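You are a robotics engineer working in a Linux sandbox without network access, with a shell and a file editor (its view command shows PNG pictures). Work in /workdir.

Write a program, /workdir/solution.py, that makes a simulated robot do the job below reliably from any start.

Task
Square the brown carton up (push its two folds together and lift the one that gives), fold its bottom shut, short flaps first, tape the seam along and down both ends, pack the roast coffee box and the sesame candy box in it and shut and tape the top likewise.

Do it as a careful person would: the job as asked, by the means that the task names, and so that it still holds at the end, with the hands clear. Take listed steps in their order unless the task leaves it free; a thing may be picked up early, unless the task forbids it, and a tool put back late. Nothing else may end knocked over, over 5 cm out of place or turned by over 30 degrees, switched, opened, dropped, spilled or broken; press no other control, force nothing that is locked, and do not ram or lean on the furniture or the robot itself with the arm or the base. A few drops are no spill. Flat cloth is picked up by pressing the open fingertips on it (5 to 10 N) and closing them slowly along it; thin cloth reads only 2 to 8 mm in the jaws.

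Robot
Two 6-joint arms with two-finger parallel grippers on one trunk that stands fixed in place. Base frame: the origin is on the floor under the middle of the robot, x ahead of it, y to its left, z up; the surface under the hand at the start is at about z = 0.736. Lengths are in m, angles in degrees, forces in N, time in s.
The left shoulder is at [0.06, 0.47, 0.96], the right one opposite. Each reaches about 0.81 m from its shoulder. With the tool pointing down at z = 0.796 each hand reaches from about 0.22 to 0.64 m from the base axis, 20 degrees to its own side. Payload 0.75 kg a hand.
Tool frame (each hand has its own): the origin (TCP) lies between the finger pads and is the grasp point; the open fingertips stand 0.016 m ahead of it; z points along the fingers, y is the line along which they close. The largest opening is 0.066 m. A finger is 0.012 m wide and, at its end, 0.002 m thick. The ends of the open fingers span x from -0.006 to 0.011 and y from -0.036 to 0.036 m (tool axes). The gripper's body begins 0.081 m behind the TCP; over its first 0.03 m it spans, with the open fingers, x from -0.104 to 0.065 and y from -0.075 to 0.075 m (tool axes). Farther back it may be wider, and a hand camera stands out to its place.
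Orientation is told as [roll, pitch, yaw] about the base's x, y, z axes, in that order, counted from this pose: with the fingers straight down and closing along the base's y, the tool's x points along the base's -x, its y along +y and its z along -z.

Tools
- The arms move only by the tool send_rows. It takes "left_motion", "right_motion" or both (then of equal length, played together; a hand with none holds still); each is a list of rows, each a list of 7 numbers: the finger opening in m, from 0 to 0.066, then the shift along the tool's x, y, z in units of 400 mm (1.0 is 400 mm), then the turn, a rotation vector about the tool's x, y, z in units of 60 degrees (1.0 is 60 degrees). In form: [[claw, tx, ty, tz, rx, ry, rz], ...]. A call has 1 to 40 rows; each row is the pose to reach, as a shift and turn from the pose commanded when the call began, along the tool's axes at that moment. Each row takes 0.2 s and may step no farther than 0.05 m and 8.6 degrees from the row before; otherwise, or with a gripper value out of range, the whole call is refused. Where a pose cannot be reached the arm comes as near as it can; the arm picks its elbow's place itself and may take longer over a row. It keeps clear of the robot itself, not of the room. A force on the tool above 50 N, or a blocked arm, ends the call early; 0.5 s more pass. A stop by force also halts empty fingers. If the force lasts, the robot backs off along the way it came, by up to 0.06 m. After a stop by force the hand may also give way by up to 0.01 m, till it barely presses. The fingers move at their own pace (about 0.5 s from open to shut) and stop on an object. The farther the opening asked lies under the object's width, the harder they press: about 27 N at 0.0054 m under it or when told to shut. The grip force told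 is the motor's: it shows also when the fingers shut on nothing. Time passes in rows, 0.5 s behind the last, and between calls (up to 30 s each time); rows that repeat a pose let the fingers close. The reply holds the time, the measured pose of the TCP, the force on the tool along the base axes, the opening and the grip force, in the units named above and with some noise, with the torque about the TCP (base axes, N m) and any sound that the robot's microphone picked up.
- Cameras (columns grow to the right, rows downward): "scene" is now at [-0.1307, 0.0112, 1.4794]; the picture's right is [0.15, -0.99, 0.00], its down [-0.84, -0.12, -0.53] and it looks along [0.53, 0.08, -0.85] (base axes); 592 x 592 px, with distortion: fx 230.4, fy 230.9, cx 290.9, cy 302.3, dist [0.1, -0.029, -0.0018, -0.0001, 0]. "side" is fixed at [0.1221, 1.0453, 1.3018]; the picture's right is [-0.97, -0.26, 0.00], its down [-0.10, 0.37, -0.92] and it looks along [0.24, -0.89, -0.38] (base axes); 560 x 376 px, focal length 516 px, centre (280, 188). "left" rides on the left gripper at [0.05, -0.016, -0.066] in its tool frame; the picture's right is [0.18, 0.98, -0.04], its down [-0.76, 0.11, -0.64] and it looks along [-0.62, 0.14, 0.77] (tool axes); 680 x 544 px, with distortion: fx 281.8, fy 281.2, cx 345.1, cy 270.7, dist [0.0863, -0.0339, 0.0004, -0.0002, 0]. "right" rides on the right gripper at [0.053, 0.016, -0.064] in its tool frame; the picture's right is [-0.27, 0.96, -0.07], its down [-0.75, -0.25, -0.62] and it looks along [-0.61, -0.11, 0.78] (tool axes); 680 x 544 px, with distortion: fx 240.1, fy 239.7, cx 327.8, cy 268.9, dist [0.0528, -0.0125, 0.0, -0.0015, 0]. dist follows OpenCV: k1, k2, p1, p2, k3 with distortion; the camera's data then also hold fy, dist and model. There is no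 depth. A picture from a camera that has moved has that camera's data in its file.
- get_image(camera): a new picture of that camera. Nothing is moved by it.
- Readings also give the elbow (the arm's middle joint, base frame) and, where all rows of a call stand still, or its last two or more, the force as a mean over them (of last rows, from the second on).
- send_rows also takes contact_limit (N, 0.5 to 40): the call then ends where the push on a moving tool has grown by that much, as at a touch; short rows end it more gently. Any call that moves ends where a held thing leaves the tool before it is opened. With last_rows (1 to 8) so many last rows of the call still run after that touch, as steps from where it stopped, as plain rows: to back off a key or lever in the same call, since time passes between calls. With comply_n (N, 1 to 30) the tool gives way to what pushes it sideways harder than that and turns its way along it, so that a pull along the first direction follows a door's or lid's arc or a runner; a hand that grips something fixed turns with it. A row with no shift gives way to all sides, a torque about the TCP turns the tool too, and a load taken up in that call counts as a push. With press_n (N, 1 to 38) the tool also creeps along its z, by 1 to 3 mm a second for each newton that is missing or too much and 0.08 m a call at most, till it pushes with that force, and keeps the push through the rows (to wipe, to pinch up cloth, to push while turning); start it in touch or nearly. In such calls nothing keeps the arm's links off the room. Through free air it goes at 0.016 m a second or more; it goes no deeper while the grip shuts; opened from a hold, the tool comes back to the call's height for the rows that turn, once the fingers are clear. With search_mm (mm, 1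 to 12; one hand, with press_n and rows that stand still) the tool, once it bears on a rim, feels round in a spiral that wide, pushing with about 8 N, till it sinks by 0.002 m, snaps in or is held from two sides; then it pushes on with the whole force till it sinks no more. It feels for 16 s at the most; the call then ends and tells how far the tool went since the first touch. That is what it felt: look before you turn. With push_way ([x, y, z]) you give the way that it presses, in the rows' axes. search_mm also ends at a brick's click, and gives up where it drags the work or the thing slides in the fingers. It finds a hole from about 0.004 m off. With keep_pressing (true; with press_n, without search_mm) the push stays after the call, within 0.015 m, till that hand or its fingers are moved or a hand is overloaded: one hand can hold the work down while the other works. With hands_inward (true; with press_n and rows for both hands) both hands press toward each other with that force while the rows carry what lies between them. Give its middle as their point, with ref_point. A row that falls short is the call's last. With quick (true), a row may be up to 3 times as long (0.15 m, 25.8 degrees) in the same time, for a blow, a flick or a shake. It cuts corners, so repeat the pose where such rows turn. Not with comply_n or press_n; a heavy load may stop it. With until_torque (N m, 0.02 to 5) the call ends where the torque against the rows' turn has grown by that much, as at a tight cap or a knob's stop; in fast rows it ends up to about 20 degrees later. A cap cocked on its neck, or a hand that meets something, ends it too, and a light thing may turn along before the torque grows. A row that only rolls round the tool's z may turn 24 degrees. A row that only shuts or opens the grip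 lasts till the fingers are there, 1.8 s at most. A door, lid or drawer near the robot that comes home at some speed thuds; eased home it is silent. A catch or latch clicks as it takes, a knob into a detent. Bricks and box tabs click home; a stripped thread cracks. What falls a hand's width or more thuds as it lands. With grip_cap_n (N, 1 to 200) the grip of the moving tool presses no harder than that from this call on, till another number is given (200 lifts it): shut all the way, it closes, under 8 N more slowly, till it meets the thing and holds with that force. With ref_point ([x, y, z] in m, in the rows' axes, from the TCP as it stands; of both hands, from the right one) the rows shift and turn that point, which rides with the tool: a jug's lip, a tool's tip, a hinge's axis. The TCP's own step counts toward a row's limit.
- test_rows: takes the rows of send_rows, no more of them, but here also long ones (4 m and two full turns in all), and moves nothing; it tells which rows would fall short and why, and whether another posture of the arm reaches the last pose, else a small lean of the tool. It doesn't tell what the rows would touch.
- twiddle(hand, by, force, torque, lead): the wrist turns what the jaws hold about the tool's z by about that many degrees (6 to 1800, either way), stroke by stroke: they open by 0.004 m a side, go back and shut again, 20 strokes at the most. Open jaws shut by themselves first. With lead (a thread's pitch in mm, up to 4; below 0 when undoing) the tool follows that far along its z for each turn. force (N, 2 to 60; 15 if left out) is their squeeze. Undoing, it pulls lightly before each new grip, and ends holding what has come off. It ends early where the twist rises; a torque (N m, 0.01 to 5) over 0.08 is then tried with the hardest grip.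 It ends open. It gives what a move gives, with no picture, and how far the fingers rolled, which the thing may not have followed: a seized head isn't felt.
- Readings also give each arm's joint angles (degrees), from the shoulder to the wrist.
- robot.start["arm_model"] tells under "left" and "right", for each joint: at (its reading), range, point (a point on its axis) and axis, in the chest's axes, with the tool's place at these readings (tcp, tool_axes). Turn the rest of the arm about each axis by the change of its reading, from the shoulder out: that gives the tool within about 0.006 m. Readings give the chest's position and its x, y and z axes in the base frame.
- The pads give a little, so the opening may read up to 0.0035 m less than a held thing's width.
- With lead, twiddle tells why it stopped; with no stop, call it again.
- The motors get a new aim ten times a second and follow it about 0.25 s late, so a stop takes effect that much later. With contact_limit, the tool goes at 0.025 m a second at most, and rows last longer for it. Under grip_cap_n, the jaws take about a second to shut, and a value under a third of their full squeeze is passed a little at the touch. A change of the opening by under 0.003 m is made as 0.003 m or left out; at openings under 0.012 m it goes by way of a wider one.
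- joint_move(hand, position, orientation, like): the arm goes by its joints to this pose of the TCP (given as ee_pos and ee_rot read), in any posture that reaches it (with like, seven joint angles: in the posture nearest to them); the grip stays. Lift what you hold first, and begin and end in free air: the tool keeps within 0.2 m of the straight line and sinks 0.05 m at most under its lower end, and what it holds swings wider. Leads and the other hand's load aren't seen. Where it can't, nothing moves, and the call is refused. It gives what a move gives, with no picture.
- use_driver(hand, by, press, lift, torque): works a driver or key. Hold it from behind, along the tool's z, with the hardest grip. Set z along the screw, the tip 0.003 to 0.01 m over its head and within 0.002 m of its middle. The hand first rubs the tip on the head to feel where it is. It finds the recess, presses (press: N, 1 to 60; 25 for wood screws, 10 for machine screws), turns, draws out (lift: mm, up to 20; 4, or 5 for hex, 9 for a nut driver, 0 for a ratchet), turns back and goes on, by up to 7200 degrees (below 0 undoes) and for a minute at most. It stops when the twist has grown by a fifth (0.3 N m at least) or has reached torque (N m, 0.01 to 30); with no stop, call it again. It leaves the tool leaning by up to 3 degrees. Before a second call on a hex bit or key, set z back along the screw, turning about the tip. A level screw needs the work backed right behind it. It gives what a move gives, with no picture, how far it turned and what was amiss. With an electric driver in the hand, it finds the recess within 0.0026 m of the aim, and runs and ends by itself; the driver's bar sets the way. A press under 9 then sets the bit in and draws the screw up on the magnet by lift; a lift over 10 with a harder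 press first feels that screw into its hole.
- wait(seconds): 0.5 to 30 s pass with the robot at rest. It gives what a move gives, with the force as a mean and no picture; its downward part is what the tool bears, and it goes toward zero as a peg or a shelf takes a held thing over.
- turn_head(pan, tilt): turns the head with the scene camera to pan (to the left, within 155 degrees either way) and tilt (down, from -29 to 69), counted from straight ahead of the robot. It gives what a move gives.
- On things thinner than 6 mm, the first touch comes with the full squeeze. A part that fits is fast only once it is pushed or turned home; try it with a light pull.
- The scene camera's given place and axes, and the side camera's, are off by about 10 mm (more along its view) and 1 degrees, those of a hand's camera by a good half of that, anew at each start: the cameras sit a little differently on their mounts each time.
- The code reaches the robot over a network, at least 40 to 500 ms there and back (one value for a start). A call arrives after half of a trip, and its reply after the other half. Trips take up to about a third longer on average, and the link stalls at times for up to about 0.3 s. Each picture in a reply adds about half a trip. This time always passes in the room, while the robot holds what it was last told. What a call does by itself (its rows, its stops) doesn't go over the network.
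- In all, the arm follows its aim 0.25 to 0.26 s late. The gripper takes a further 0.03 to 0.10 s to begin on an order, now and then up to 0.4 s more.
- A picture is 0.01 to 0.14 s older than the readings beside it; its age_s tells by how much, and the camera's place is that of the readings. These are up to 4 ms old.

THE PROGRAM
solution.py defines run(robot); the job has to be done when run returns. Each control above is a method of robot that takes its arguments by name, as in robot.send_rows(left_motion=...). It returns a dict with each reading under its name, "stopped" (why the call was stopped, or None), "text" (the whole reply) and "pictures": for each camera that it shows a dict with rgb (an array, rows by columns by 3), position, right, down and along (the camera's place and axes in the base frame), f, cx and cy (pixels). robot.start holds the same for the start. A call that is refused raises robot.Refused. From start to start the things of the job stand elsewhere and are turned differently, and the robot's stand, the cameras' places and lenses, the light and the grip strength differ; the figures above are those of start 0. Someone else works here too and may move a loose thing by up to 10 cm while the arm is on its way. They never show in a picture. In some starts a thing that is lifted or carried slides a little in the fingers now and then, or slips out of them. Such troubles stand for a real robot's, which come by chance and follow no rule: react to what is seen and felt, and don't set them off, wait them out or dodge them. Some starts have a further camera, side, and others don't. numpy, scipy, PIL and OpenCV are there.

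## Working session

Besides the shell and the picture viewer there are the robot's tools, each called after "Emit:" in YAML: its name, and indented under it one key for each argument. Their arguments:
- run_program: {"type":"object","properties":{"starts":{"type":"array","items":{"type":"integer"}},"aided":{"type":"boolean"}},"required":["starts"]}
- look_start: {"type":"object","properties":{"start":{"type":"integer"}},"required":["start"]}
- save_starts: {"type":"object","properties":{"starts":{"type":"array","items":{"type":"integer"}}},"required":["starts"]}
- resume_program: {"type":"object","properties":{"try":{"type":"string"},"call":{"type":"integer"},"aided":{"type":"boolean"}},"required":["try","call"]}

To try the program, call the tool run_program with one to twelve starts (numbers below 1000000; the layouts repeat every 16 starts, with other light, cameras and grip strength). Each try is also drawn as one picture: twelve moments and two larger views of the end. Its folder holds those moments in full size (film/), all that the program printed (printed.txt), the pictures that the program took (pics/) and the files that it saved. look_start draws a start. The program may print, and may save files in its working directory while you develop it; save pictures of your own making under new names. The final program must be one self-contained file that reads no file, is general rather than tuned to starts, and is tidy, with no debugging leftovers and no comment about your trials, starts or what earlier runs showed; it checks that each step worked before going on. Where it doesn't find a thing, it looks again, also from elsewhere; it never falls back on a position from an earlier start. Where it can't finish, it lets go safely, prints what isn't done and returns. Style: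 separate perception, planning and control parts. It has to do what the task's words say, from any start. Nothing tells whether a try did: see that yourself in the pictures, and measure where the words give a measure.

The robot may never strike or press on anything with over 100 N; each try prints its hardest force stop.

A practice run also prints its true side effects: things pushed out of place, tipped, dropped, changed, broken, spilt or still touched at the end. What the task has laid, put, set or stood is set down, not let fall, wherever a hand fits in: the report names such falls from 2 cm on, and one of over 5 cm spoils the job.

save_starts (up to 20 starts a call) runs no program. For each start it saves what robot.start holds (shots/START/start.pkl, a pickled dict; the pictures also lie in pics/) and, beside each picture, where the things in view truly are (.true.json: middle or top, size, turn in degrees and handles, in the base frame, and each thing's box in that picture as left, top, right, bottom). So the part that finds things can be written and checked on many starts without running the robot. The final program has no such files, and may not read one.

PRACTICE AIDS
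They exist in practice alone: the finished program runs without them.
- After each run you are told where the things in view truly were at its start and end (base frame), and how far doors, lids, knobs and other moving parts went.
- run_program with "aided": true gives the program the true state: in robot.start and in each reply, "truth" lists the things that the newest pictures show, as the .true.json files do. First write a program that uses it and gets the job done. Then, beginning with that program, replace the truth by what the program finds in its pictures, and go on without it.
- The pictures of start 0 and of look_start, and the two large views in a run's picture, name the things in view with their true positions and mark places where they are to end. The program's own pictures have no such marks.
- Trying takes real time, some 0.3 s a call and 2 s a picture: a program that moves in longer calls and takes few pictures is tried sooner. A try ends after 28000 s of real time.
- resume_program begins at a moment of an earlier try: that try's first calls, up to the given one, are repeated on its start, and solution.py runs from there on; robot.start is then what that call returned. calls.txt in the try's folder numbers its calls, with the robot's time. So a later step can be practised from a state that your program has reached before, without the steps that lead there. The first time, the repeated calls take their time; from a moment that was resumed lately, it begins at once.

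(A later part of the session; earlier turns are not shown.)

```bash
cd /workdir && sed -n 330,799p src/h_job.py
```

```text
        rig, left, right = self.rig, self.left, self.right
        for offset in (0.002, 0.004, 0, 0.003, 0.001):
            self.lay_out()
            if self.squeeze_folds(offset):
                break
        else:
            raise Failure("the carton did not give")
        base, along = self.flat, self.flat[:3, 0]
        rig.move(left.to(at_left_fold(base, 0, 0.004), push=6 * along), right.to(at_right_fold(base, 40), push=-6 * along), speed=0.04)
        upward = [at_right_fold(base, corner, lean=45) for corner in (50, 60, 70, 80, 88, 95)]
        rig.move(left.to(push=along), right.to(*upward, push=-along), speed=0.06)
        rig.move(right.to(push=-10 * Z - 2 * along))
        rig.move(left.to(at_left_fold(base, 0.04, 0.006), at_left_fold(base, 0.08, 0.1, 55), push=0))
        require(self.see_carton(Carton.lying(base, 93), LYING_SPREAD).corner > 75, "the carton fell flat again")

    def stand_up(self):
        """Takes the lying carton by a short bottom flap and stands it on its top flaps."""
        rig, left, right, carton = self.rig, self.left, self.right, self.carton
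        hold = pinching(carton, -1, 38, 0.018, 0.107)
        goal = Carton(raised(self.places.squaring, HALF_TUBE) @ turn_z(-10), 55)
        first, last = carton.end_wall(-1), goal.end_wall(-1)

        def tool(share, lift):
            middle = first[:3, 3] + share * (last - first)[:3, 3]
            middle[2] = self.room.bench + lift + SIDE * cos(90 * share) + HALF_TUBE * sin(90 * share)
            turn = heading(first) + share * wrap(heading(last) - heading(first))
            return shift(*middle) @ turn_z(turn) @ turn_x(90 - 90 * share) @ inverse(first) @ hold

        way = [tool(share, 0.03) for share in (0.05, 0.25, 0.5, 0.75, 1)]
        self.travel(left, backed(hold, 0.055), hold, *way, grip=0.045)
        rig.steer(left.to(backed(hold, 0.04), hold), most=2, speed=0.08)
        self.pinch(left)
        rig.move(right.to(push=0))
        outward = carton.middle[:3, 0]
        rig.move(right.to(shift(*0.04 * outward + 0.01 * Z) @ right.aim, shift(*0.13 * outward + 0.1 * Z) @ right.aim), speed=0.08)
        self.park(right)
        rig.move(left.to(*way), speed=0.08)
        guess = Carton(raised(last, 0.03) @ inverse(Carton(np.eye(4), 66).end_wall(-1)), 66)
        hanging = self.see_carton(guess, HANGING_SPREAD, resting=False)
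        goal = replace(goal, corner=hanging.corner)
        down = goal.middle @ inverse(hanging.middle) @ left.pose
        rig.move(left.to(raised(down, 0.02)), speed=0.06)
        rig.move(left.to(down), speed=0.03)
        rig.move(left.to(grip=0.035), hold=2)
        rig.move(left.to(raised(down, 0.06)))
        self.see_carton(goal, STANDING_SPREAD)

    def pinch(self, *arms):
        for arm in arms:
            arm.ease()
        self.rig.move(*(arm.to(grip=0) for arm in arms), hold=2)
        require(all(arm.holds and arm.gap < 2 * CARD for arm in arms), "the fingers missed a flap")

    def take_flaps(self, spread, ways):
        """Pinches flaps; ways gives, for each arm, the hold and the poses after it as a function of the carton."""
        for _ in range(3):
            expected = self.carton
            for arm, way in ways.items():
                self.travel(arm, backed(way(expected)[0], 0.065), *way(expected), grip=0.045)
            carton = self.see_carton(expected, spread, *ways)
            holds = {arm: way(carton)[0] for arm, way in ways.items()}
            if all(close_to(hold, ways[arm](expected)[0], 0.025, 15) for arm, hold in holds.items()):
                self.rig.steer(*(arm.to(backed(hold, 0.045), hold) for arm, hold in holds.items()), most=2, speed=0.08)
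                return self.pinch(*ways)
        raise Failure("the carton does not stay in its place")

    def square_up(self):
        """Bends the corners past square until they no longer spring back; the left hand keeps its hold."""
        rig, left, right = self.rig, self.left, self.right
        holds = {left: lambda carton: pinching(carton, -1, 6), right: lambda carton: pinching(carton, 1, -25)}

        def carry(*stages):
            cartons = [Carton(raised(self.places.squaring, HALF_TUBE + lift) @ turn_z(turn), corner) for turn, corner, lift in stages]
            rig.move(*(arm.to(*map(hold, cartons)) for arm, hold in holds.items()), speed=0.08)
            return cartons[-1]

        for corner in (148, 160, 168):
            self.take_flaps(STANDING_SPREAD, {left: lambda carton: [holds[left](carton)],
                                              right: lambda carton: [holds[right](carton)]})
            carry((-35, 100, 0.004), (-60, 125, 0.004), (-70, corner, 0.004))
            rig.wait(15)
            goal = carry((-60, 125, 0.004), (-35, 100, 0.004), (0, 90, 0.004), (0, 90, 0))
            rig.move(left.to(grip=0.04), right.to(grip=0.04), hold=2)
            rig.move(left.to(backed(left.aim, 0.07)), right.to(backed(right.aim, 0.075)))
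            if abs(self.see_carton(goal, STANDING_SPREAD).corner - 90) < 5:
                return
        raise Failure("the carton does not stay square")

    # Folding

    def splay(self, place):
        """Brings the carton to a place by its long flaps, and bends them outward so that a hand gets in."""
        rig, left, right = self.rig, self.left, self.right
        goal = Carton(place, upper=(*self.carton.upper[:2], -47, -12), lower=self.carton.lower).resting(self.room.bench)

        def way(side, angle):
            return lambda carton: [by_edge(carton.rim, side, carton.upper[2 + (side > 0)]), by_edge(goal.rim, side, angle)]

        def bend(*angles):
            rig.move(left.to(*(by_edge(goal.rim, 1, angle / 3) for angle in angles)),
                     right.to(*(by_edge(goal.rim, -1, angle) for angle in angles)), speed=0.08)

        self.take_flaps(OPEN_SPREAD, {left: way(1, -15), right: way(-1, -47)})
        if self.carton.upper[2] > -42:
            bend(-45, -65, -84)
            rig.wait(10)
            bend(-65)
        bend(-47)
        rig.move(left.to(grip=0.03), right.to(grip=0.03), hold=2)
        rig.move(left.to(backed(left.aim, 0.07)), right.to(backed(right.aim, 0.08)))
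        require(self.see_carton(goal, OPEN_SPREAD).upper[2] < -33, "the long flap does not stay aside")

    def fold_short_flaps(self):
        """Ends with the open right hand holding both of them down."""
        rig, left, right = self.rig, self.left, self.right
        self.take_flaps(OPEN_SPREAD, {right: lambda carton: [pinching(carton, 1, -25, 0)]})
        rig.move(right.to(push=-10 * Z))
        rim = self.carton.rim
        self.travel(left, raised(on_near_flap(rim, -25, 0.06), 0.05), on_near_flap(rim, 99, 0.044), grip=0.052)
        rig.move(left.to(on_near_flap(rim, -12, 0.055)))
        rig.steer(left.to(*(on_near_flap(rim, angle, 0.055 - angle / 9000) for angle in (10, 30, 50, 70, 86, 99))), again=1)
        left.ease(keep_force=True)
        rig.move(right.to(push=0))
        rig.move(right.to(grip=0.02), hold=1)
        rig.move(right.to(on_far_flap(rim, -10, 0.055), grip=OPEN), speed=0.05)
        rig.steer(right.to(*(on_far_flap(rim, angle, 0.055 - angle / 12000) for angle in (10, 30, 50, 70, 90, 100))), left.to())
        rig.steer(right.to(on_far_flap(rim, 98, 0.075), on_short_flaps(rim)), left.to(), speed=0.04, again=1)
        left.ease()
        rig.move(left.to(grip=0.06))
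        rig.move(left.to(raised(left.aim, 0.05), leaning(rim, (-0.13, 0.05, 0.13), -26, 10), push=0), speed=0.08)
        rig.steer(right.to(), most=16, again=2)
        self.carton = replace(self.carton, upper=(96, 96, *self.carton.upper[2:]))

    def fold_long_flaps(self):
        """Ends with the open left hand astride the seam, holding both of them down."""
        rig, left, right = self.rig, self.left, self.right

        def way(carton):
            return [by_corner(carton.rim, angle) for angle in np.linspace(carton.upper[3], 58, 6)]

        self.take_flaps(OPEN_SPREAD, {left: way})
        rim = self.carton.rim
        rig.move(left.to(*way(self.carton)))
        for angle, lag, gap in ((63, 15, 0.014), (70, 38, 0.024), (80, 65, 0.03), (90, 102, 0.03), (91, 114, 0.03)):
            rig.steer(left.to(by_corner(rim, angle, lag, gap), grip=gap), most=6)
        left.ease()
        rig.move(left.to(push=-8 * Z))
        right.ease()
        rig.move(right.to(raised(right.aim, 0.04), shift(*-0.04 * rim[:3, 1]) @ backed(raised(right.aim, 0.04), 0.08), grip=0.04), speed=0.08)
        rig.move(left.to(on_left_flap(rim, 0), grip=0), speed=0.04)
        rig.move(left.to(push=-28 * Z))
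        self.carton = replace(self.carton, upper=(90, 90, self.carton.upper[2], 90))
        rim = self.see_carton(self.carton, OPEN_SPREAD).rim
        require(apply(inverse(rim) @ left.pose, TIP * Z)[1] > 0.008, "the left hand slid off its flap")
        sweep = [on_right_flap(rim, angle) for angle in (-45, -15, 5, 25, 45, 62, 78)] + [on_right_flap(rim, 90, 0.05)]
        self.travel(right, on_right_flap(rim, -65, 0.095), *sweep, grip=0)
        rig.steer(right.to(*sweep), most=7)
        right.ease()
        rig.move(right.to(push=-15 * Z))
        rig.move(left.to(push=-4 * Z))
        rig.move(left.to(on_left_flap(rim, 0.012)))
        rig.move(left.to(astride_seam(rim, 0.012), grip=OPEN), speed=0.05)
        rig.steer(left.to(astride_seam(rim, 0), push=-8 * Z), most=3)
        rig.move(left.to(push=-28 * Z), right.to(push=0))
        rig.move(right.to(backed(right.aim, 0.12)))
        self.park(right)
        self.see_carton(replace(self.carton, upper=SHUT), SHUT_SPREAD)

    def fold(self):
        self.splay(self.places.sealing)
        self.fold_short_flaps()
        self.fold_long_flaps()

    # Taping

    def grip_gun(self, grip):
        """Shuts the right hand on the handle of the lying gun, unless that turns out to have been moved."""
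        rig, right, expected = self.rig, self.right, self.gun
        self.travel(right, raised(expected @ grip, 0.1), expected @ grip, grip=OPEN)
        if not close_to(self.see_gun(right), expected, 0.015, 8):
            return False
        tool = self.gun @ grip
        rig.steer(right.to(raised(tool, 0.055), grip=0.05), most=2, speed=0.08)
        rig.reach_down(right, tool)
        rig.move(right.to(grip=0), hold=4)
        require(0.016 < right.gap < 0.028, "the fingers missed the tape gun")
        return True

    def release_gun(self, base):
        rig, right = self.rig, self.right
        self.gun, self.gun_grip, right.cargo = base, None, right.NOTHING
        right.ease()
        rig.move(right.to(), hold=1)
        rig.move(right.to(grip=0.05), hold=2)
        rig.move(right.to(raised(right.aim, 0.08)))

    def slide_gun(self, goal):
        if self.grip_gun(GUN_SLIDING_GRIP):
            self.rig.steer(self.right.to(raised(goal, 0.001) @ GUN_SLIDING_GRIP), most=4, again=1)
            self.gun_way_back = inverse(goal) @ self.gun @ self.gun_way_back
            self.release_gun(goal)

    def lift_gun(self):
        """Picks the gun up; where it lies awkwardly for the grip that it is worked with, it is slid a little first."""
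        self.see_gun()
        for _ in range(5):
            place = next(gun_places(self.right.model, self.gun, GUN_GRIP, 7), None)
            require(place is not None, "the tape gun is out of reach")
            if not close_to(place, self.gun, 0.001, 1):
                self.slide_gun(next(gun_places(self.right.model, self.gun, GUN_GRIP, 15), place))
            elif self.grip_gun(GUN_GRIP):
                self.gun_home, self.gun = self.gun, None
                self.hold_gun(GUN_GRIP)
                self.rig.move(self.right.to(raised(self.right.aim, 0.06)), speed=0.04)
                return self.hold_gun(about_hold(turn_y(-4)) @ GUN_GRIP)
        raise Failure("the tape gun does not stay in its place")

    def bring_gun(self):
        """Brings the gun upright to the carton's far end."""
        rim = self.carton.rim
        way = (rolling(rim @ shift(y=-0.13), 0.14, 0.02, 0), rolling(rim, 0.14, -TAIL, 0),
               rolling(rim, 0, 0, 0), rolling(rim, -0.126, -TAIL, 58))
        self.travel(self.right, *(gun @ self.gun_grip for gun in way))
        self.see_held_gun()

    def hold_gun(self, grip):
        self.gun_grip = grip
        self.right.cargo = Cargo(filling_spheres(gun_bulk(np.eye(4)), grip), grip[2, :3], GUN_WEIGHT,
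                                 apply(inverse(grip), GUN_MIDDLE), apply(inverse(grip), ROLLER))

    def see_held_gun(self):
        base = find_held_gun(self.sight.look(self.right), self.right.pose @ inverse(self.gun_grip))
        require(base is not None, "the tape gun does not sit in the hand")
        self.hold_gun(inverse(base) @ self.right.pose)

    def return_gun(self):
        right, places = self.right, (self.gun_home @ about_hold(turn_z(turn)) for turn in (0, 5, -5, 10, -10))
        tools = ([raised(place @ self.gun_grip, height) for height in (0.05, 0.015, 0)] for place in places)
        way = next((way for way in tools if best_path(right.model, way, PARKED)), None)
        require(way, "the tape gun's place is out of reach")
        self.travel(right, *way)
        self.rig.steer(right.to(*way[1:]), most=3, speed=0.04)
        self.release_gun(way[-1] @ inverse(self.gun_grip))

    def lay_strip(self):
        """Lays one strip up the far end, along the seam and down the near end, and cuts it."""
        rig, left, right, rim = self.rig, self.left, self.right, self.carton.rim
        far, wall = rim[:3, 0], END + ROLLER_RADIUS

        def tool(along, height, tilt=0):
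            return rolling(rim, along, height, tilt) @ self.gun_grip

        def roll(along, height, tilt, push):
            rig.move(right.to(tool(along, height, tilt), push=push), speed=0.035)

        def roller():
            return apply(inverse(rim) @ right.pose, right.cargo.nose)

        rig.steer(right.to(shift(*-0.08 * rim[:3, 1]) @ tool(0.145, -0.02), tool(0.14, -TAIL)), most=2, speed=0.08)
        rig.listen()
        roll(wall, -TAIL, 0, 0)
        for force in (6, 8, 10):
            roll(wall, -TAIL, 0, -force * far)
            if "rip" in rig.listen():
                break
        else:
            raise Failure("the tape does not take")
        right.ease()
        roll(wall, -0.012, 6, -force * far)
        on_wall = roller()[0]
        for height in np.arange(-0.004, 0.03, 0.003):
            roll(wall - 0.004, height, 6, -force * far)
            if roller()[0] < on_wall - 0.009:
                break
        roll(0.108, height, 6, -5 * far)
        require(roller()[0] < on_wall - 0.012, "the roller is caught at the carton's edge")
        roll(0.095, ROLLER_RADIUS, 6, -4 * far - 4 * Z)
        roll(0.06, ROLLER_RADIUS, 5, -2 * far - 8 * Z)
        roll(0.02, ROLLER_RADIUS, 5, -2 * far - 12 * Z)
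        require("rip" in rig.listen(), "the tape does not unwind")
        rig.move(left.to(push=0))
        rig.move(left.to(raised(left.aim, 0.03)))
        rig.move(left.to(shift(*0.07 * rim[:3, 1]) @ left.aim, beside_seam(rim, 0.025), grip=0))
        rig.move(left.to(beside_seam(rim, 0.005)), speed=0.06)
        rig.move(left.to(push=-25 * Z))
        for along, tilt in ((-0.03, 25), (-0.08, 45), (-0.105, 58)):
            roll(along, ROLLER_RADIUS, tilt, -6 * Z)
        on_top = roller()[2]
        for along in np.arange(-0.111, -0.14, -0.003):
            roll(along, 0, 58, -6 * Z)
            if roller()[2] < on_top - 0.015:
                break
        roll(-wall, -0.022, 58, 4 * far)
        roll(-wall, -0.032, 58, 6 * far)
        rig.listen()
        for tilt in (45, 40, 35, 30):
            roll(-wall, -0.035, tilt, 4 * far)
            if "snap" in rig.listen():
                break
        else:
            raise Failure("the tape was not cut")
        rig.move(right.to(tool(-0.15, 0.01 - TAIL, tilt), shift(*-0.04 * rim[:3, 1]) @ tool(-0.16, 0.04, tilt), push=0), speed=0.05)
        rig.move(left.to(push=0))
        rig.move(left.to(backed(left.aim, 0.1)))

    def hold_seam(self):
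        """Sets the left hand astride the seam again."""
        self.let_go(self.left)
        rim = self.see_carton(self.carton, SHUT_SPREAD).rim
        self.travel(self.left, astride_seam(rim, 0.07), astride_seam(rim, 0), grip=OPEN)
        self.rig.steer(self.left.to(astride_seam(rim, 0), push=-8 * Z), most=3)
        self.rig.move(self.left.to(push=-28 * Z))

    def tape(self):
        if not close_to(self.left.aim, astride_seam(self.carton.rim, 0), 0.03, 15):
            self.hold_seam()
        if self.gun_grip is None:
            self.lift_gun()
        self.bring_gun()
        self.lay_strip()
        self.return_gun()
        self.check_seal()

    def check_seal(self):
        rim = self.see_carton(self.carton, SHUT_SPREAD).rim
        view = self.views_of("carton")[0]
        seam = apply(rim, [(along, across, CARD / 2) for along in np.linspace(-0.1, 0.1, 21) for across in (-0.006, 0.006)])
        end = apply(rim, [(-END, 0, -depth) for depth in np.linspace(0.008, 0.03, 6)])
        require(min(taped_share(view, seam), taped_share(view, end)) > 0.8, "the seam is not taped all along")

    # Packing

    def push_over_to_left(self):
        """Pushes the carton to where the left hand can lie level at its side."""
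        rig, right, goal = self.rig, self.right, self.places.turning
        foot = raised(self.see_carton(self.carton, SHUT_SPREAD).middle, -HALF_TUBE)
        way = unit(foot[:3, 1] + goal[:3, 1]) * max(0.01, (goal - foot)[1, 3])
        goal = pose(foot[:3, 3] + way, goal[:3, :3])
        self.travel(right, clamping(foot, -1, 0, 0.12, 0.035), clamping(goal, -1, 0, 0.088), grip=OPEN)
        rig.move(right.to(clamping(foot, -1, 0, 0.088, 0.01), clamping(goal, -1, 0, 0.088)), speed=0.04)
        rig.move(right.to(clamping(goal, -1, 0, 0.088, 0.02)))
        self.see_carton(replace(self.carton, middle=raised(goal, HALF_TUBE)), SHUT_SPREAD)

    def turn_over(self):
        rig, left, right, goal = self.rig, self.left, self.right, self.places.turned
        hands = ((left, 1), (right, -1))
        stages = ((0, 0.115), (20, 0.15), (45, 0.162), (90, 0.155), (135, 0.162), (160, 0.15), (180, 0.11))

        def way(side):
            return [clamping(foot, side, *stage) for stage in stages] + [clamping(goal, side, 180, 0.105)]

        self.push_over_to_left()
        foot = raised(self.carton.middle, -HALF_TUBE)
        for arm, side in hands:
            self.travel(arm, clamping(foot, side, 0, 0.12, 0.035), *way(side), grip=0.05 * (side > 0))
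        require(close_to(raised(self.see_carton(self.carton, SHUT_SPREAD).middle, -HALF_TUBE), foot, 0.015, 6), "the carton was moved")
        foot = raised(self.carton.middle, -HALF_TUBE)
        rig.steer(*(arm.to(clamping(foot, side, 0, 0.092, 0.012)) for arm, side in hands), most=2)
        rig.move(*(arm.to(clamping(foot, side, 0, 0.092)) for arm, side in hands), speed=0.04)
        rig.move(*(arm.to(push=-10 * side * foot[:3, 1]) for arm, side in hands))
        rig.move(*(arm.to(*way(side)[:-1]) for arm, side in hands), speed=0.08)
        rig.move(*(arm.to(way(side)[-1], clamping(goal, side, 180, 0.086), push=-10 * side * goal[:3, 1]) for arm, side in hands), speed=0.03)
        rig.move(left.to(push=0), right.to(push=0))
        rig.move(*(arm.to(clamping(goal, side, 180, 0.09, 0.02), clamping(goal, side, 180, 0.15, 0.04)) for arm, side in hands), speed=0.06)
        self.see_carton(Carton(goal, lower=90), OPEN_SPREAD)

    def pack(self, name, along, lean):
        """Sets a box crosswise in the carton; far from the middle it has to lean, for the hand to fit in."""
        rig, left = self.rig, self.left
        if name not in self.boxes and self.is_packed(name):
            return
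        self.see_box(name)
        if not self.grasps(left, name, PACKING_GRIPS):
            self.set_aside(name)
        self.take_box(left, name, PACKING_GRIPS)
        box, grip = self.held_box

        def tool(height, along=0.0, lean=0):
            across = min(0.008, height / 8)
            height += 2 * CARD - HALF_SHUT + box.size[1] / 2 * sin(lean)
            return self.carton.middle @ shift(along, across, height) @ turn_y(lean) @ turn_z(90) @ grip

        self.travel(left, tool(0.2), tool(0.03), tool(0, along, lean))
        self.see_carton(self.carton, OPEN_SPREAD)
        entry = max(along, 0)
        rig.steer(left.to(*(tool(height, entry) for height in (0.18, 0.13, 0.085, 0.03)), tool(0.012, along, lean), tool(0, along, lean)),
                  most=2, speed=0.07)
        require(abs(left.lag[2]) < 0.03, f"the {name} does not go in")
        self.release_box(left)
        rig.move(left.to(backed(left.aim, 0.035), tool(0.08, entry), tool(0.19, entry)), speed=0.08)
        require(self.is_packed(name), f"the {name} is not in the carton")

    def is_packed(self, name):
        """Looks into the carton from the left hand."""
        left, middle = self.left, self.carton.middle
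        self.travel(left, facing(left.model, apply(middle, (-0.02, 0.04, 0.28)), middle[:3, 3], -middle[:3, 1]), grip=OPEN)
        return box_share(self.sight.look(left)[1], self.carton, name) > 0.008

    # Keeping order

    def tidy_up(self):
        """Slides the gun back by as much as it had to be slid before, and takes the hands away."""
        for _ in range(3):
            if not close_to(self.gun_way_back, np.eye(4), 0.015, 8):
                self.slide_gun(self.see_gun() @ self.gun_way_back)
        home = self.gun @ self.gun_way_back
        self.park(self.left, self.right)
        require(close_to(self.see_gun(), home, 0.03, 15), "the tape gun is not back in its place")

    def clear_hand(self, arm):
        """Sets down what the hand still holds, or else draws it back from what it touches."""
        arm.ease()
        self.rig.move(arm.to(arm.pose, push=0))
        if arm.holds and arm.cargo.weight:
            self.rig.move(arm.to(raised(arm.aim, 0.03)), speed=0.05)
            return self.return_gun() if self.held_box is None else self.put_box(arm, [self.held_box[0].base])
        if arm.cargo.weight:
            self.held_box, self.gun_grip, arm.cargo = None, None, arm.NOTHING
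        if arm.holds:
            self.rig.move(arm.to(grip=min(OPEN, arm.gap + 0.025)), hold=2)
        self.rig.move(arm.to(backed(arm.aim, 0.07)), speed=0.06, grip_cap_n=FULL_SQUEEZE)

    def let_go(self, *arms):
        for action, arm in product((self.clear_hand, self.park), arms):
            with suppress(Failure):
                action(arm)

    def attempt(self, step, *arguments):
        """Does a step; where it fails, the hands let go and begin it anew. Flaps that wait for their tape stay held."""
        for left in range(TRIES, 0, -1):
            try:
                return step(*arguments)
            except Failure as failure:
                if left == 1:
                    raise
                print(f"Trying again, because {failure}")
                self.let_go(*([self.right] if step == self.tape else self.rig.arms))

    def steps(self):
        """What has to be done, in its order, with the step that does it and that step's arguments."""
        return {"find the carton": [self.calibrate],
                "find the other things": [self.choose_places],
                "set one box ready": [self.make_room],
                "set the other box ready": [self.make_room],
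                "open the carton": [self.open_up],
                "stand it up": [self.stand_up],
                "square it": [self.square_up],
                "fold the bottom shut": [self.fold],
                "tape the bottom": [self.tape],
                "turn the carton over": [self.turn_over],
                "spread its top flaps": [lambda: self.splay(self.places.packing)],
                "pack the roast coffee box": [self.pack, "roast coffee box", -0.065, 17],
                "pack the sesame candy box": [self.pack, "sesame candy box", 0.017, 0],
                "fold the top shut": [self.fold],
                "tape the top": [self.tape],
                "put the tape gun back": [self.tidy_up]}


def run(robot):
    job = Job(robot)
    undone = job.steps()
    try:
        for what, step in job.steps().items():
            job.attempt(*step)
            del undone[what]
    except Exception as trouble:
        print(f"Giving up, because {trouble}. Not done: {'; '.join(undone)}.")
        job.let_go(*job.rig.arms)
    else:
        print("The carton is packed, shut and taped.")
```

```bash
cd /workdir && cat src/f_poses.py src/g_control.py
```

```text
# ----------------------------------------------------------------------------
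# Planning: where the hands go. On the standing carton x points to its far end, y to its left
# ----------------------------------------------------------------------------

TIP = 0.016
WORK_HEADING = -25.0
TAIL = 0.043
LEAST_MERIT = -11
GUN_GRIP = frame(GUN_HOLD, (sin(42), 0, -cos(42)), x=X)
GUN_SLIDING_GRIP = frame(GUN_HOLD + (-0.012, 0, 0.006), -Z, x=-X)
PACKING_GRIPS = [(-0.022, 15, 0)]
SHIFTING_GRIPS = list(product((0, -0.025, 0.025), (0, 15, 30, 45, 55), (0, -8, 8)))


def raised(matrix, height):
    return shift(z=height) @ matrix


def backed(tool, distance):
    return tool @ shift(z=-distance)


def fingertips(position, z, x):
    return frame(position, z, x=x) @ shift(-0.0025, 0, -TIP)


def flat_middle(base):
    return base @ shift(WIDTH / 2)


def flat_edge(base, side, along):
    """A place on the flat carton's outline, with y pointing outward; side is that way's angle from the right fold."""
    reach = HALF_TUBE if side % 180 else (LENGTH + WIDTH) / 2
    return flat_middle(base) @ turn_z(side - 90) @ shift(along, reach, 0.003 if side else 0.008)


def at_edge(edge, way, along, outward, out=0.0):
    """Shut fingertips beside an edge, just over the bench; the hand leans so far along the edge and away from it."""
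    return leaning(edge, (0, out + 0.003, 0.001 + 0.007 * sin(along)), way * along, outward, x=way * X)


def at_left_fold(base, out=0.0, height=0.003, lean=44):
    return base @ fingertips((-LENGTH / 2 - 0.0016 - out, 0, height), (sin(lean), 0, -cos(lean)), -Y)


def at_right_fold(base, corner, out=0.0, lean=38):
    along, height = LENGTH / 2 + WIDTH * cos(corner) + 0.0016 + out, 0.0028 + (WIDTH + 0.0025) * sin(corner)
    return base @ fingertips((along, 0, height), (-sin(lean), 0, -cos(lean)), -Y)


def pinching(carton, end, lean, along=0.01, height=0.103):
    """The hold on an upright short flap: end is -1 for the near one, and the hand leans toward the left wall."""
    return carton.end_wall(end) @ frame((0, along, height), (0, -sin(lean), -cos(lean)), x=-Y)


def leaning(rim, point, far, left, x=-Y):
    """Fingertips at a point over the carton, the hand leaning so far toward its far end and its left side."""
    return rim @ fingertips(point, (-sin(far) / cos(far), -sin(left) / cos(left), -1), x)


def on_flap(angle, radius, off):
    """How far inward and upward of its hinge a point off a flap's outer face lies."""
    return radius * sin(angle) - off * cos(angle), radius * cos(angle) + off * sin(angle)


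def on_near_flap(rim, angle, radius):
    """The left hand's far fingertip on the near flap; its other one ends up outside the wall."""
    inward, up = on_flap(angle, radius, 0.003)
    return leaning(rim, (inward - 0.112, 0.018, up - CARD), -26, 8) @ shift(y=0.027)


def on_far_flap(rim, angle, radius):
    inward, up = on_flap(angle, radius, 0.003)
    return leaning(rim, (0.112 - inward, -0.005, up - CARD), min(26, angle / 2 + 5), -18) @ shift(y=OPEN / 2)


def on_short_flaps(rim):
    """The open right hand holds the near flap down with one fingertip and the far one with the other finger's side."""
    return leaning(rim, (-0.048, -0.016, -0.008), 24, -14) @ shift(y=-OPEN / 2)


def by_corner(rim, angle, lag=0, gap=CARD):
    """The left hand's hold on the left flap's near corner; opened, it can roll back on its outer fingertip."""
    face = rim @ shift(y=SIDE - CARD / 2) @ turn_x(angle) @ shift(-0.1, CARD / 2, 0.057)
    return face @ turn_x(-lag) @ frame((0, -gap / 2, 0.01), (sin(50), 0, -cos(50)), x=-X)


def by_edge(rim, side, angle):
    """The hold on the free edge of a long flap for the hand on that side."""
    hinge, lean = rim @ shift(-side * 0.04, side * (SIDE - CARD / 2)) @ turn_x(side * angle), 24 if side > 0 else -6
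    return hinge @ frame((0, 0, 0.06), (sin(lean), 0, -cos(lean)), x=-X)


def on_right_flap(rim, angle, radius=0.058):
    inward, up = on_flap(angle, radius, 0.003)
    return leaning(rim, (0.005, inward - 0.077, up), 8, -np.clip(90 - angle, 38, 72), x=-X)


def on_left_flap(rim, height):
    return leaning(rim, (-0.078, 0.026, height + 0.005), -30, 24, x=-X)


def astride_seam(rim, height):
    return leaning(rim, (-0.06, 0, height + 0.005), -35, 0, x=-X)


def beside_seam(rim, height):
    return leaning(rim, (-0.02, 0.06, height), -30, 38, x=-X)


def rolling(rim, along, height, tilt):
    """The gun's pose with its roller at a point over the seam; its handle tilts toward the near end."""
    return rim @ frame((along, 0, height), -Y, x=sin(tilt) * X - cos(tilt) * Z) @ shift(*-ROLLER)


def clamping(foot, side, turn, height, out=0.0):
    """Fingertips on the long walls: the left pair turns the carton about the right ones."""
    if side < 0:
        return foot @ frame((0, -SIDE - out, height - 0.003), Y, x=-Z) @ turn_y(28) @ shift(0.003, 0, -TIP)
    return foot @ shift(z=height) @ turn_y(turn) @ frame((0, SIDE + out, 0), -Y, x=-X) @ shift(-0.001, 0, -TIP)


def box_grip(size, along, tilt, lean):
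    """The tool's pose on a box, across its width; it tilts toward the box's x axis."""
    return shift(along, 0, size[2] - 0.008) @ turn_x(lean) @ frame((0, 0, 0), (-sin(tilt), 0, -cos(tilt)), x=X)


def low_spheres(model, tool):
    """The room that an arm takes up while its hand works close over the bench."""
    return arm_spheres(model.links(model.nearest(tool, PARKED)), 0.0)


class Places:
    """Where the carton is worked on: within easy reach of both hands, well on the bench and clear of the gun."""

    def __init__(self, room, right_model, gun):
        def grazing(base):
            spheres = low_spheres(right_model, at_right_fold(base, 2, 0.015))
            return max(0, (spheres[:, 3] + 0.015 - cuboid_distances(spheres[:, :3], gun_bulk(gun))).max())

        x = 0.385 if Plan.at(room.inside, (0.385, -0.04))[0] > 0.09 else 0.398
        self.opening = min((placed((x + 0.017, y, room.bench, -100)) for y in (0.04, 0.055, 0.07, 0.085)), key=grazing)
        self.squaring, self.sealing, self.turned, self.packing = (
            placed((x, y, room.bench, WORK_HEADING)) for y in (-0.02, -0.06, -0.01, 0.06))
        self.turning = placed((x + 0.016, -0.015, room.bench, -14))


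def gun_places(model, base, grip, margin):
    """Poses close to that of the lying gun at which a grip keeps clear of the deck and of the joints' ends; the closest come first."""
    for turn in (0, 5, -5, 10, -10, 16, -16, 24, -24):
        place = base @ about_hold(turn_z(turn))
        lack = DECK_EDGE + 0.018 - apply(place, GUN_HOLD - 0.177 * X)[0]
        place = shift(lack + 0.015 if lack > 0 else 0) @ place
        path = best_path(model, [raised(place @ grip, 0.1), place @ grip], PARKED)
        if path and min(map(model.margin, path)) > margin:
            yield place


def edge_stance(model, room, things, edges):
    """The best stance, as (merit, the arguments of at_edge), in which a hand can go along with an edge."""
    best = (-np.inf, None)
    for stance in product((1, -1), (0, 20, 38), (25, 42, 5, -12)):
        merit = -0.05 * abs(stance[2] - 25) - 0.03 * stance[1]
        tools = [at_edge(edge, *stance, out=0.008) for edge in edges]
        path = merit > best[0] and best_path(model, [raised(tools[0], 0.07), *tools, raised(tools[-1], 0.05)], PARKED)
        if path and all(q[2] > 25 and abs(q[4]) > 12 and model.margin(q) > 6 for q in path):
            spheres = np.array([arm_spheres(model.links(q), 0.0) for q in path])
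            fingers, rest = (part.reshape(-1, 4) for part in np.split(spheres, [FINGER_SPHERES], axis=1))
            gap = min(room.clearances(rest, things).min(), Plan.at(room.clear, fingers).min(),
                      Plan.at(room.inside, edges[0][:3, 3])[0] - 0.01,
                      (cuboid_distances(fingers[:, :3], things) - fingers[:, 3]).min())
            best = max(best, (merit + 400 * min(gap - 0.008, 0), stance), key=lambda pair: pair[0])
    return best


def flat_way(start, way, turn):
    """The flat carton's poses as it is shifted and turned about its middle."""
    return [shift(*way * min(1, 1.5 * share)) @ flat_middle(start) @ turn_z(turn * share) @ shift(-WIDTH / 2)
            for share in np.linspace(0, 1, 4)]


def sliding_plan(models, room, things, start, goal):
    """How the hands slide the flat carton between them, all or part of its way: (edges, stance) for each."""
    way, turn = (flat_middle(goal) - flat_middle(start))[:3, 3], wrap(heading(goal) - heading(start))
    sides = sorted((0, 90, 180, 270), key=lambda side: -sin(heading(start) + side + turn / 4))[:2]
    best, plan = LEAST_MERIT, None
    for (shifted, turned), side, along in product(((1, 1), (1, 0.5), (0.5, 0.25)), sides, (0, -0.04, 0.04, -0.07, 0.07)):
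        if best > -2 - 4 * (1 - turned):
            break
        bases = flat_way(start, way * shifted, turn * turned)
        ways = [[flat_edge(base, side + flip, along * cos(flip)) for base in bases] for flip in (0, 180)]
        merits, stances = zip(*(edge_stance(model, room, things, edges) for model, edges in zip(models.values(), ways)))
        if min(merits) - 4 * (1 - turned) > best:
            best, plan = min(merits) - 4 * (1 - turned), dict(zip(models, zip(ways, stances)))
    return plan


def pushing_plan(models, room, things, start, goal):
    """How one hand pushes the flat carton a little nearer to its goal."""
    way = (flat_middle(goal) - flat_middle(start))[:3, 3]
    outward = {side: flat_edge(start, side, 0)[:3, 1] for side in (0, 90, 180, 270)}
    for side, (hand, model) in product(sorted(outward, key=lambda side: outward[side] @ way)[:2], models.items()):
        push = outward[side] * np.clip(outward[side] @ way, -0.08, -0.02)
        edges = [flat_edge(base, side, 0) for base in flat_way(start, push, 0)]
        merit, stance = edge_stance(model, room, things, edges)
        if merit > LEAST_MERIT:
            return {hand: (edges, stance)}
    return None


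def parking_places(room, left_model, places, box, others):
    """Poses for a box, beside the work places and pointing at the left shoulder; the roomiest come first."""
    low_hands = at_left_fold(places.opening, 0.03), clamping(places.turning, 1, 180, 0.08, 0.03)
    busy, scored = np.vstack([low_spheres(left_model, tool) for tool in low_hands]), []
    carton = Carton(raised(places.packing, HALF_SHUT), lower=90).shape()
    for x, y in np.mgrid[0.29:0.62:0.015, 0.27:0.56:0.015].reshape(2, -1).T:
        base = placed((x, y, room.bench, atan2(left_model.shoulder[1] - y, left_model.shoulder[0] - x)))
        solids = replace(box, base=base).shape()
        rim = apply(base, [(along, across, 0.02) for along in (-0.065, 0, 0.065) for across in (-0.03, 0.03)])
        gaps = [Plan.at(room.inside, rim).min() + 0.015, Plan.at(room.clear, rim).min() - 0.04,
                (cuboid_distances(busy[:, :3], solids) - busy[:, 3]).min(),
                cuboid_distances(rim, others).min() - 0.03, cuboid_distances(rim, carton).min() - 0.06]
        scored.append((min(*gaps, 0.035) - 0.01 * x, base))
    return [base for score, base in sorted(scored, key=lambda item: -item[0]) if score > 0]


def relay_places(room, left_model, box, others):
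    """Poses for a box, between the arms, at which the left hand can take it."""
    for x, y, turn in product(np.arange(0.32, 0.52, 0.04), np.arange(0.16, -0.05, -0.04), (0, -30, 30, -60, 60, 90)):
        base = placed((x, y, room.bench, turn + atan2(left_model.shoulder[1] - y, left_model.shoulder[0] - x)))
        rim = apply(base, [(along, across, 0.005) for along in (-0.065, 0, 0.065) for across in (-0.03, 0.03)])
        if min(Plan.at(room.inside, rim).min(), Plan.at(room.clear, rim).min(), cuboid_distances(rim, others).min()) > 0.015:
            if box_grasps(left_model, replace(box, base=base), lambda spheres: room.clearances(spheres, others), PACKING_GRIPS):
                yield from (base, base @ turn_z(180))


def box_grasps(model, box, clearances, grips):
    """Ways to take a box, as (merit, the box with its x axis toward the hand's tilt, grip); the best come first."""
    grasps = []
    for turn, (along, tilt, lean) in product((0, 180), grips):
        turned, grip = replace(box, base=box.base @ turn_z(turn)), box_grip(box.size, along, tilt, lean)
        tool = turned.base @ grip
        path = best_path(model, [backed(tool, 0.09), tool, raised(tool, 0.04)], PARKED)
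        if path and min(q[2] for q in path) > 22:
            gap = min(clearances(arm_spheres(model.links(q), OPEN)).min() for q in path)
            merit = 600 * min(gap, 0.012) - 0.1 * abs(tilt - 15) - abs(lean) - 100 * abs(along) - 0.03 * abs(path[-1][5])
            if gap > -0.008:
                grasps.append((merit, turned, grip))
    return sorted(grasps, key=lambda grasp: -grasp[0])


# ----------------------------------------------------------------------------
# Control: the soft joints are led ahead by what their load and friction take
# ----------------------------------------------------------------------------

@dataclass
class Move:
    arm: "Arm"
    poses: list
    grip: float
    push: np.ndarray


@dataclass
class Cargo:
    """What a hand carries, in its tool frame: its bulk, its upper side, its weight, and where it presses."""

    spheres: np.ndarray
    top: tuple = (0, 0, 0)
    weight: float = 0.0
    middle: tuple = (0, 0, 0)
    nose: tuple = (0, 0, 0)


class Arm:
    """What an arm reads, where it is meant to be, and what it has been told so as to get there."""

    GIVE = np.array([0.9, 0.3, 0.3, 1.1, 0.5, 4.0])
    SAG = np.array([0.75, 0.165, 0.2, 0.8, 0.35, 2.5])
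    FRICTION = np.array([0.25, 0.06, 0.28, 0.15, 0.1, 0.37])
    LOAD_FRICTION = np.array([0.1, 0.107, 0.11, 0.15, 0.05, 0.0])
    NOTHING = Cargo(np.zeros((0, 4)))
    EMPTY_GAP = 0.0012

    def __init__(self, name, start):
        self.name = name
        self.told = self.model = Kinematics(name, start)
        self.cargo = self.NOTHING
        self.read(start)
        self.grip = min(self.gap, OPEN)
        self.stay()

    def read(self, reply):
        self.q = np.delete(reply[self.name + "_joint angles"], 2)
        self.gap = reply[self.name + "_finger_gap"]

    def stopped(self):
        """After a stop the robot orders about what holds the arm where it is; later rows count from there."""
        order = self.q - self.SAG * self.told.weight_torques(self.q)
        self.sent, self.adrift = self.told.tool(order), True
        return order

    def stay(self):
        self.aim_q, self.order_q = self.q, self.stopped()
        self.push, self.bias, self.way = np.zeros(3), np.zeros(6), np.zeros(6)

    @property
    def pose(self):
        return self.model.tool(self.q)

    @property
    def aim(self):
        return self.model.tool(self.aim_q)

    @property
    def lag(self):
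        return (self.aim - self.pose)[:3, 3]

    @property
    def holds(self):
        return self.grip == 0 and self.gap > self.EMPTY_GAP

    def spheres(self, q):
        links = self.model.links(q)
        carried = np.c_[apply(links[4], self.cargo.spheres[:, :3]), self.cargo.spheres[:, 3]]
        return np.r_[arm_spheres(links, self.grip), carried]

    def to(self, *poses, grip=None, push=None):
        """A move through these poses; the opening and the force to push with stay unless given."""
        return Move(self, list(poses) or [self.aim], self.grip if grip is None else grip,
                    self.push if push is None else push * np.ones(3))

    def lead(self, q, push):
        """Sets the joint angles to order so that the arm comes to rest at q, pushing."""
        jacobian = self.told.jacobian(q)
        self.way = np.clip(self.way + (q - self.aim_q + self.SAG * ((push - self.push) @ jacobian[:3])) / 0.15, -1, 1)
        axes, weight = self.told.tool(q)[:3, :3], -self.cargo.weight * Z
        wrench = np.r_[weight - push, np.cross(axes @ self.cargo.middle, weight) - np.cross(axes @ self.cargo.nose, push)]
        load = self.told.weight_torques(q) + wrench @ jacobian
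        self.aim_q, self.push = q, push
        self.order_q = q - self.SAG * load + (self.FRICTION + self.LOAD_FRICTION * abs(load)) * self.way + self.bias

    def force_of(self, bias):
        return np.linalg.lstsq(self.told.jacobian(self.q)[:3].T, bias / self.GIVE, rcond=None)[0]

    def insist(self, most):
        """Leads further by what the joints fell short, up to so many newtons."""
        bias = self.bias + 0.8 * (self.aim_q - self.q)
        self.bias = bias * min(1, most / (norm(self.force_of(bias)) + 1e-9))

    def ease(self, keep_force=False):
        self.push = self.push + keep_force * self.force_of(self.bias)
        self.bias = np.zeros(6)


class Rig:
    """Both arms and the cameras."""

    MOST_ROWS = 40

    def __init__(self, robot):
        self.robot = robot
        self.left, self.right = self.arms = [Arm(name, robot.start) for name in HANDS]
        self.heard = ""

    def other(self, arm):
        return self.right if arm is self.left else self.left

    def call(self, name, **arguments):
        reply = getattr(self.robot, name)(**arguments)
        self.heard += " " + str(reply.get("heard") or "")
        if "left_ee_pos" in reply:
            for arm in self.arms:
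                arm.read(reply)
        return reply

    def halt(self, reason, moving):
        """After a stop the arms that moved stay where they are, and the other one takes up its hold again."""
        for arm in self.arms:
            if arm in moving or arm.name + " hand" in reason:
                arm.stay()
        if self.send(self.resumed({})):
            for arm in self.arms:
                arm.stay()
        raise Stopped(reason)

    def listen(self):
        """What has been heard since the last time of asking."""
        heard, self.heard = self.heard, ""
        return heard

    def picture(self, camera):
        return self.call("get_image", camera=camera)["pictures"][camera]

    def wait(self, seconds):
        self.call("wait", seconds=seconds)

    def anchor(self, arm):
        """Gives the arm its order anew as an absolute one, so that later rows count from a known pose."""
        tool = arm.told.tool(arm.order_q)
        with suppress(self.robot.Refused):
            reply = self.call("joint_move", hand=arm.name, position=tool[:3, 3].tolist(),
                              orientation=told_angles(tool).tolist(), like=np.insert(arm.order_q, 2, 0).tolist())
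            arm.sent, arm.adrift = tool, False
            if reply["stopped"]:
                self.halt(reply["stopped"], [arm])

    def send(self, orders, **options):
        """Sends each arm its list of (pose, opening), and tells why the robot stopped, if it did."""
        motions = {}
        for arm, rows in orders.items():
            steps = [(inverse(arm.sent) @ tool, grip) for tool, grip in rows]
            motions[arm.name + "_motion"] = [
                np.r_[grip, step[:3, 3] / 0.4, rotation_between(np.eye(4), step) / 60].tolist() for step, grip in steps]
        try:
            reply = self.call("send_rows", **motions, **options)
        except self.robot.Refused as refusal:
            for arm in orders:
                arm.aim_q = arm.order_q = arm.q
            raise Stopped(str(refusal)) from refusal
        for arm, rows in orders.items():
            arm.sent, arm.grip = rows[-1]
        if "out of reach" in reply["text"] and not reply["stopped"]:
            for arm in orders:
                arm.stay()
            raise Stopped("a pose was out of reach")
        return reply["stopped"]

    def perform(self, orders, **options):
        """Sends lists of any length. A stop because open or empty fingers came off something is passed over."""
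        while any(orders.values()):
            holding = [arm for arm, rows in orders.items() if arm.holds and rows[-1][1] == 0]
            stop = self.send({arm: rows[:self.MOST_ROWS] for arm, rows in orders.items()}, **options)
            parted = re.search(r"row (\d+).*held thing left", stop or "")
            if not stop:
                orders = {arm: rows[self.MOST_ROWS:] for arm, rows in orders.items()}
            elif parted and all(self.other(arm).name + " hand" in stop for arm in holding):
                orders, options = self.resumed({arm: rows[int(parted[1]) - 1:] for arm, rows in orders.items()}), {}
            else:
                self.halt(stop, orders)

    def resumed(self, orders):
        """What is left of stopped orders, with a lead-in from where both hands have come to rest."""
        orders = {arm: orders.get(arm) or [(arm.sent, arm.grip)] for arm in self.arms}
        for arm in self.arms:
            arm.stopped()
        count = max(steps_between(arm.sent, rows[0][0], 0.03, 6) for arm, rows in orders.items())
        return {arm: [(blend(arm.sent, rows[0][0], step / count), rows[0][1]) for step in range(1, count)]
                + padded(rows, max(map(len, orders.values()))) for arm, rows in orders.items()}

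    def play(self, tracks, **options):
        """Leads each arm through its list of (joint angles, opening, push), all of one length."""
        orders = {arm: [] for arm in tracks}
        for points in zip(*tracks.values()):
            starts = [arm.order_q for arm in tracks]
            for arm, (q, _, push) in zip(tracks, points):
                arm.lead(q, push)
            count = max(rows_between(arm.told, start, arm.order_q) for arm, start in zip(tracks, starts))
            for arm, start, (_, grip, _) in zip(tracks, starts, points):
                orders[arm] += [(arm.told.tool(q), grip) for q in np.linspace(start, arm.order_q, count + 1)[1:]]
        self.perform(orders, **options)

    def move(self, *moves, speed=0.1, turn=25, hold=0, **options):
        """Takes the hands together along straight lines; hold adds rows at the end, for the fingers."""
        legs = max(len(move.poses) for move in moves)
        ways = [padded([move.arm.aim] + move.poses, legs + 1) for move in moves]
        counts = [max(steps_between(way[leg], way[leg + 1], speed * ROW_TIME, turn * ROW_TIME) for way in ways)
                  for leg in range(legs)]
        ramp = max(1, *(int(norm(move.push - move.arm.push) / 3) for move in moves))
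        tracks = {}
        for move, way in zip(moves, ways):
            arm = move.arm
            path = follow(arm.model, arm.aim_q, way, counts)
            if path is None:
                raise Failure(f"the {arm.name} hand cannot reach {way[-1][:3, 3].round(2)}")
            tracks[arm] = [(q, move.grip, arm.push + (move.push - arm.push) * min(1, row / ramp))
                           for row, q in enumerate(padded(path, max(len(path), ramp) + hold), 1)]
        self.play(tracks, **options)

    def steer(self, *moves, most=8, again=0, speed=0.05):
        """Like move, but makes up after each pose for what the hands were pushed aside."""
        legs = max(len(move.poses) for move in moves) + again
        for leg in range(legs):
            self.move(*(replace(move, poses=[padded(move.poses, legs)[leg]]) for move in moves), speed=speed)
            for move in moves:
                move.arm.insist(most)

    def reach_down(self, arm, tool):
        """Takes open fingers round a thing, feeling whether they come down on it."""
        for short in (0.012, 0):
            self.move(arm.to(backed(tool, short)), speed=0.05, contact_limit=35)
            if norm(arm.lag) > 0.009:
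                raise Stopped("the fingers came down on something")

    def swing(self, arm, path, grip=None):
        """Takes one arm through a list of joint angles, with a pause at each so that it cuts no corner."""
        self.play({arm: [(q, arm.grip if grip is None else grip, np.zeros(3)) for q in np.repeat(path, 2, axis=0)]})
        if arm.adrift:
            self.anchor(arm)


class Sight:
    """Takes pictures and turns them into views, with the cameras where the calibration puts them."""

    def __init__(self, rig):
        self.rig, self.scene_camera = rig, None
        self.whites = {name: [] for name in ("scene", *HANDS)}

    def shot(self, arm=None):
        name = arm.name if arm else "scene"
        picture = self.rig.picture(name)
        camera, q = told_camera(picture), None
        if arm:
            q = arm.told.nearest(camera @ inverse(arm.told.mount), arm.q)
            q = arm.q if q is None else q
            camera = arm.model.camera(q)
        elif self.scene_camera is not None:
            camera = self.scene_camera
        whites = self.whites[name]
        view = View(picture, camera, np.median(whites, axis=0) if len(whites) > 2 else None)
        whites.append(view.white)
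        view.hide(np.vstack([arm_spheres(each.model.links(each.q), each.gap) for each in self.rig.arms]))
        return name, q, view

    def look(self, *arms):
        """Views from the head and from these hands."""
        self.rig.wait(0.5)
        return [self.shot(arm)[2] for arm in (None, *arms)]
```

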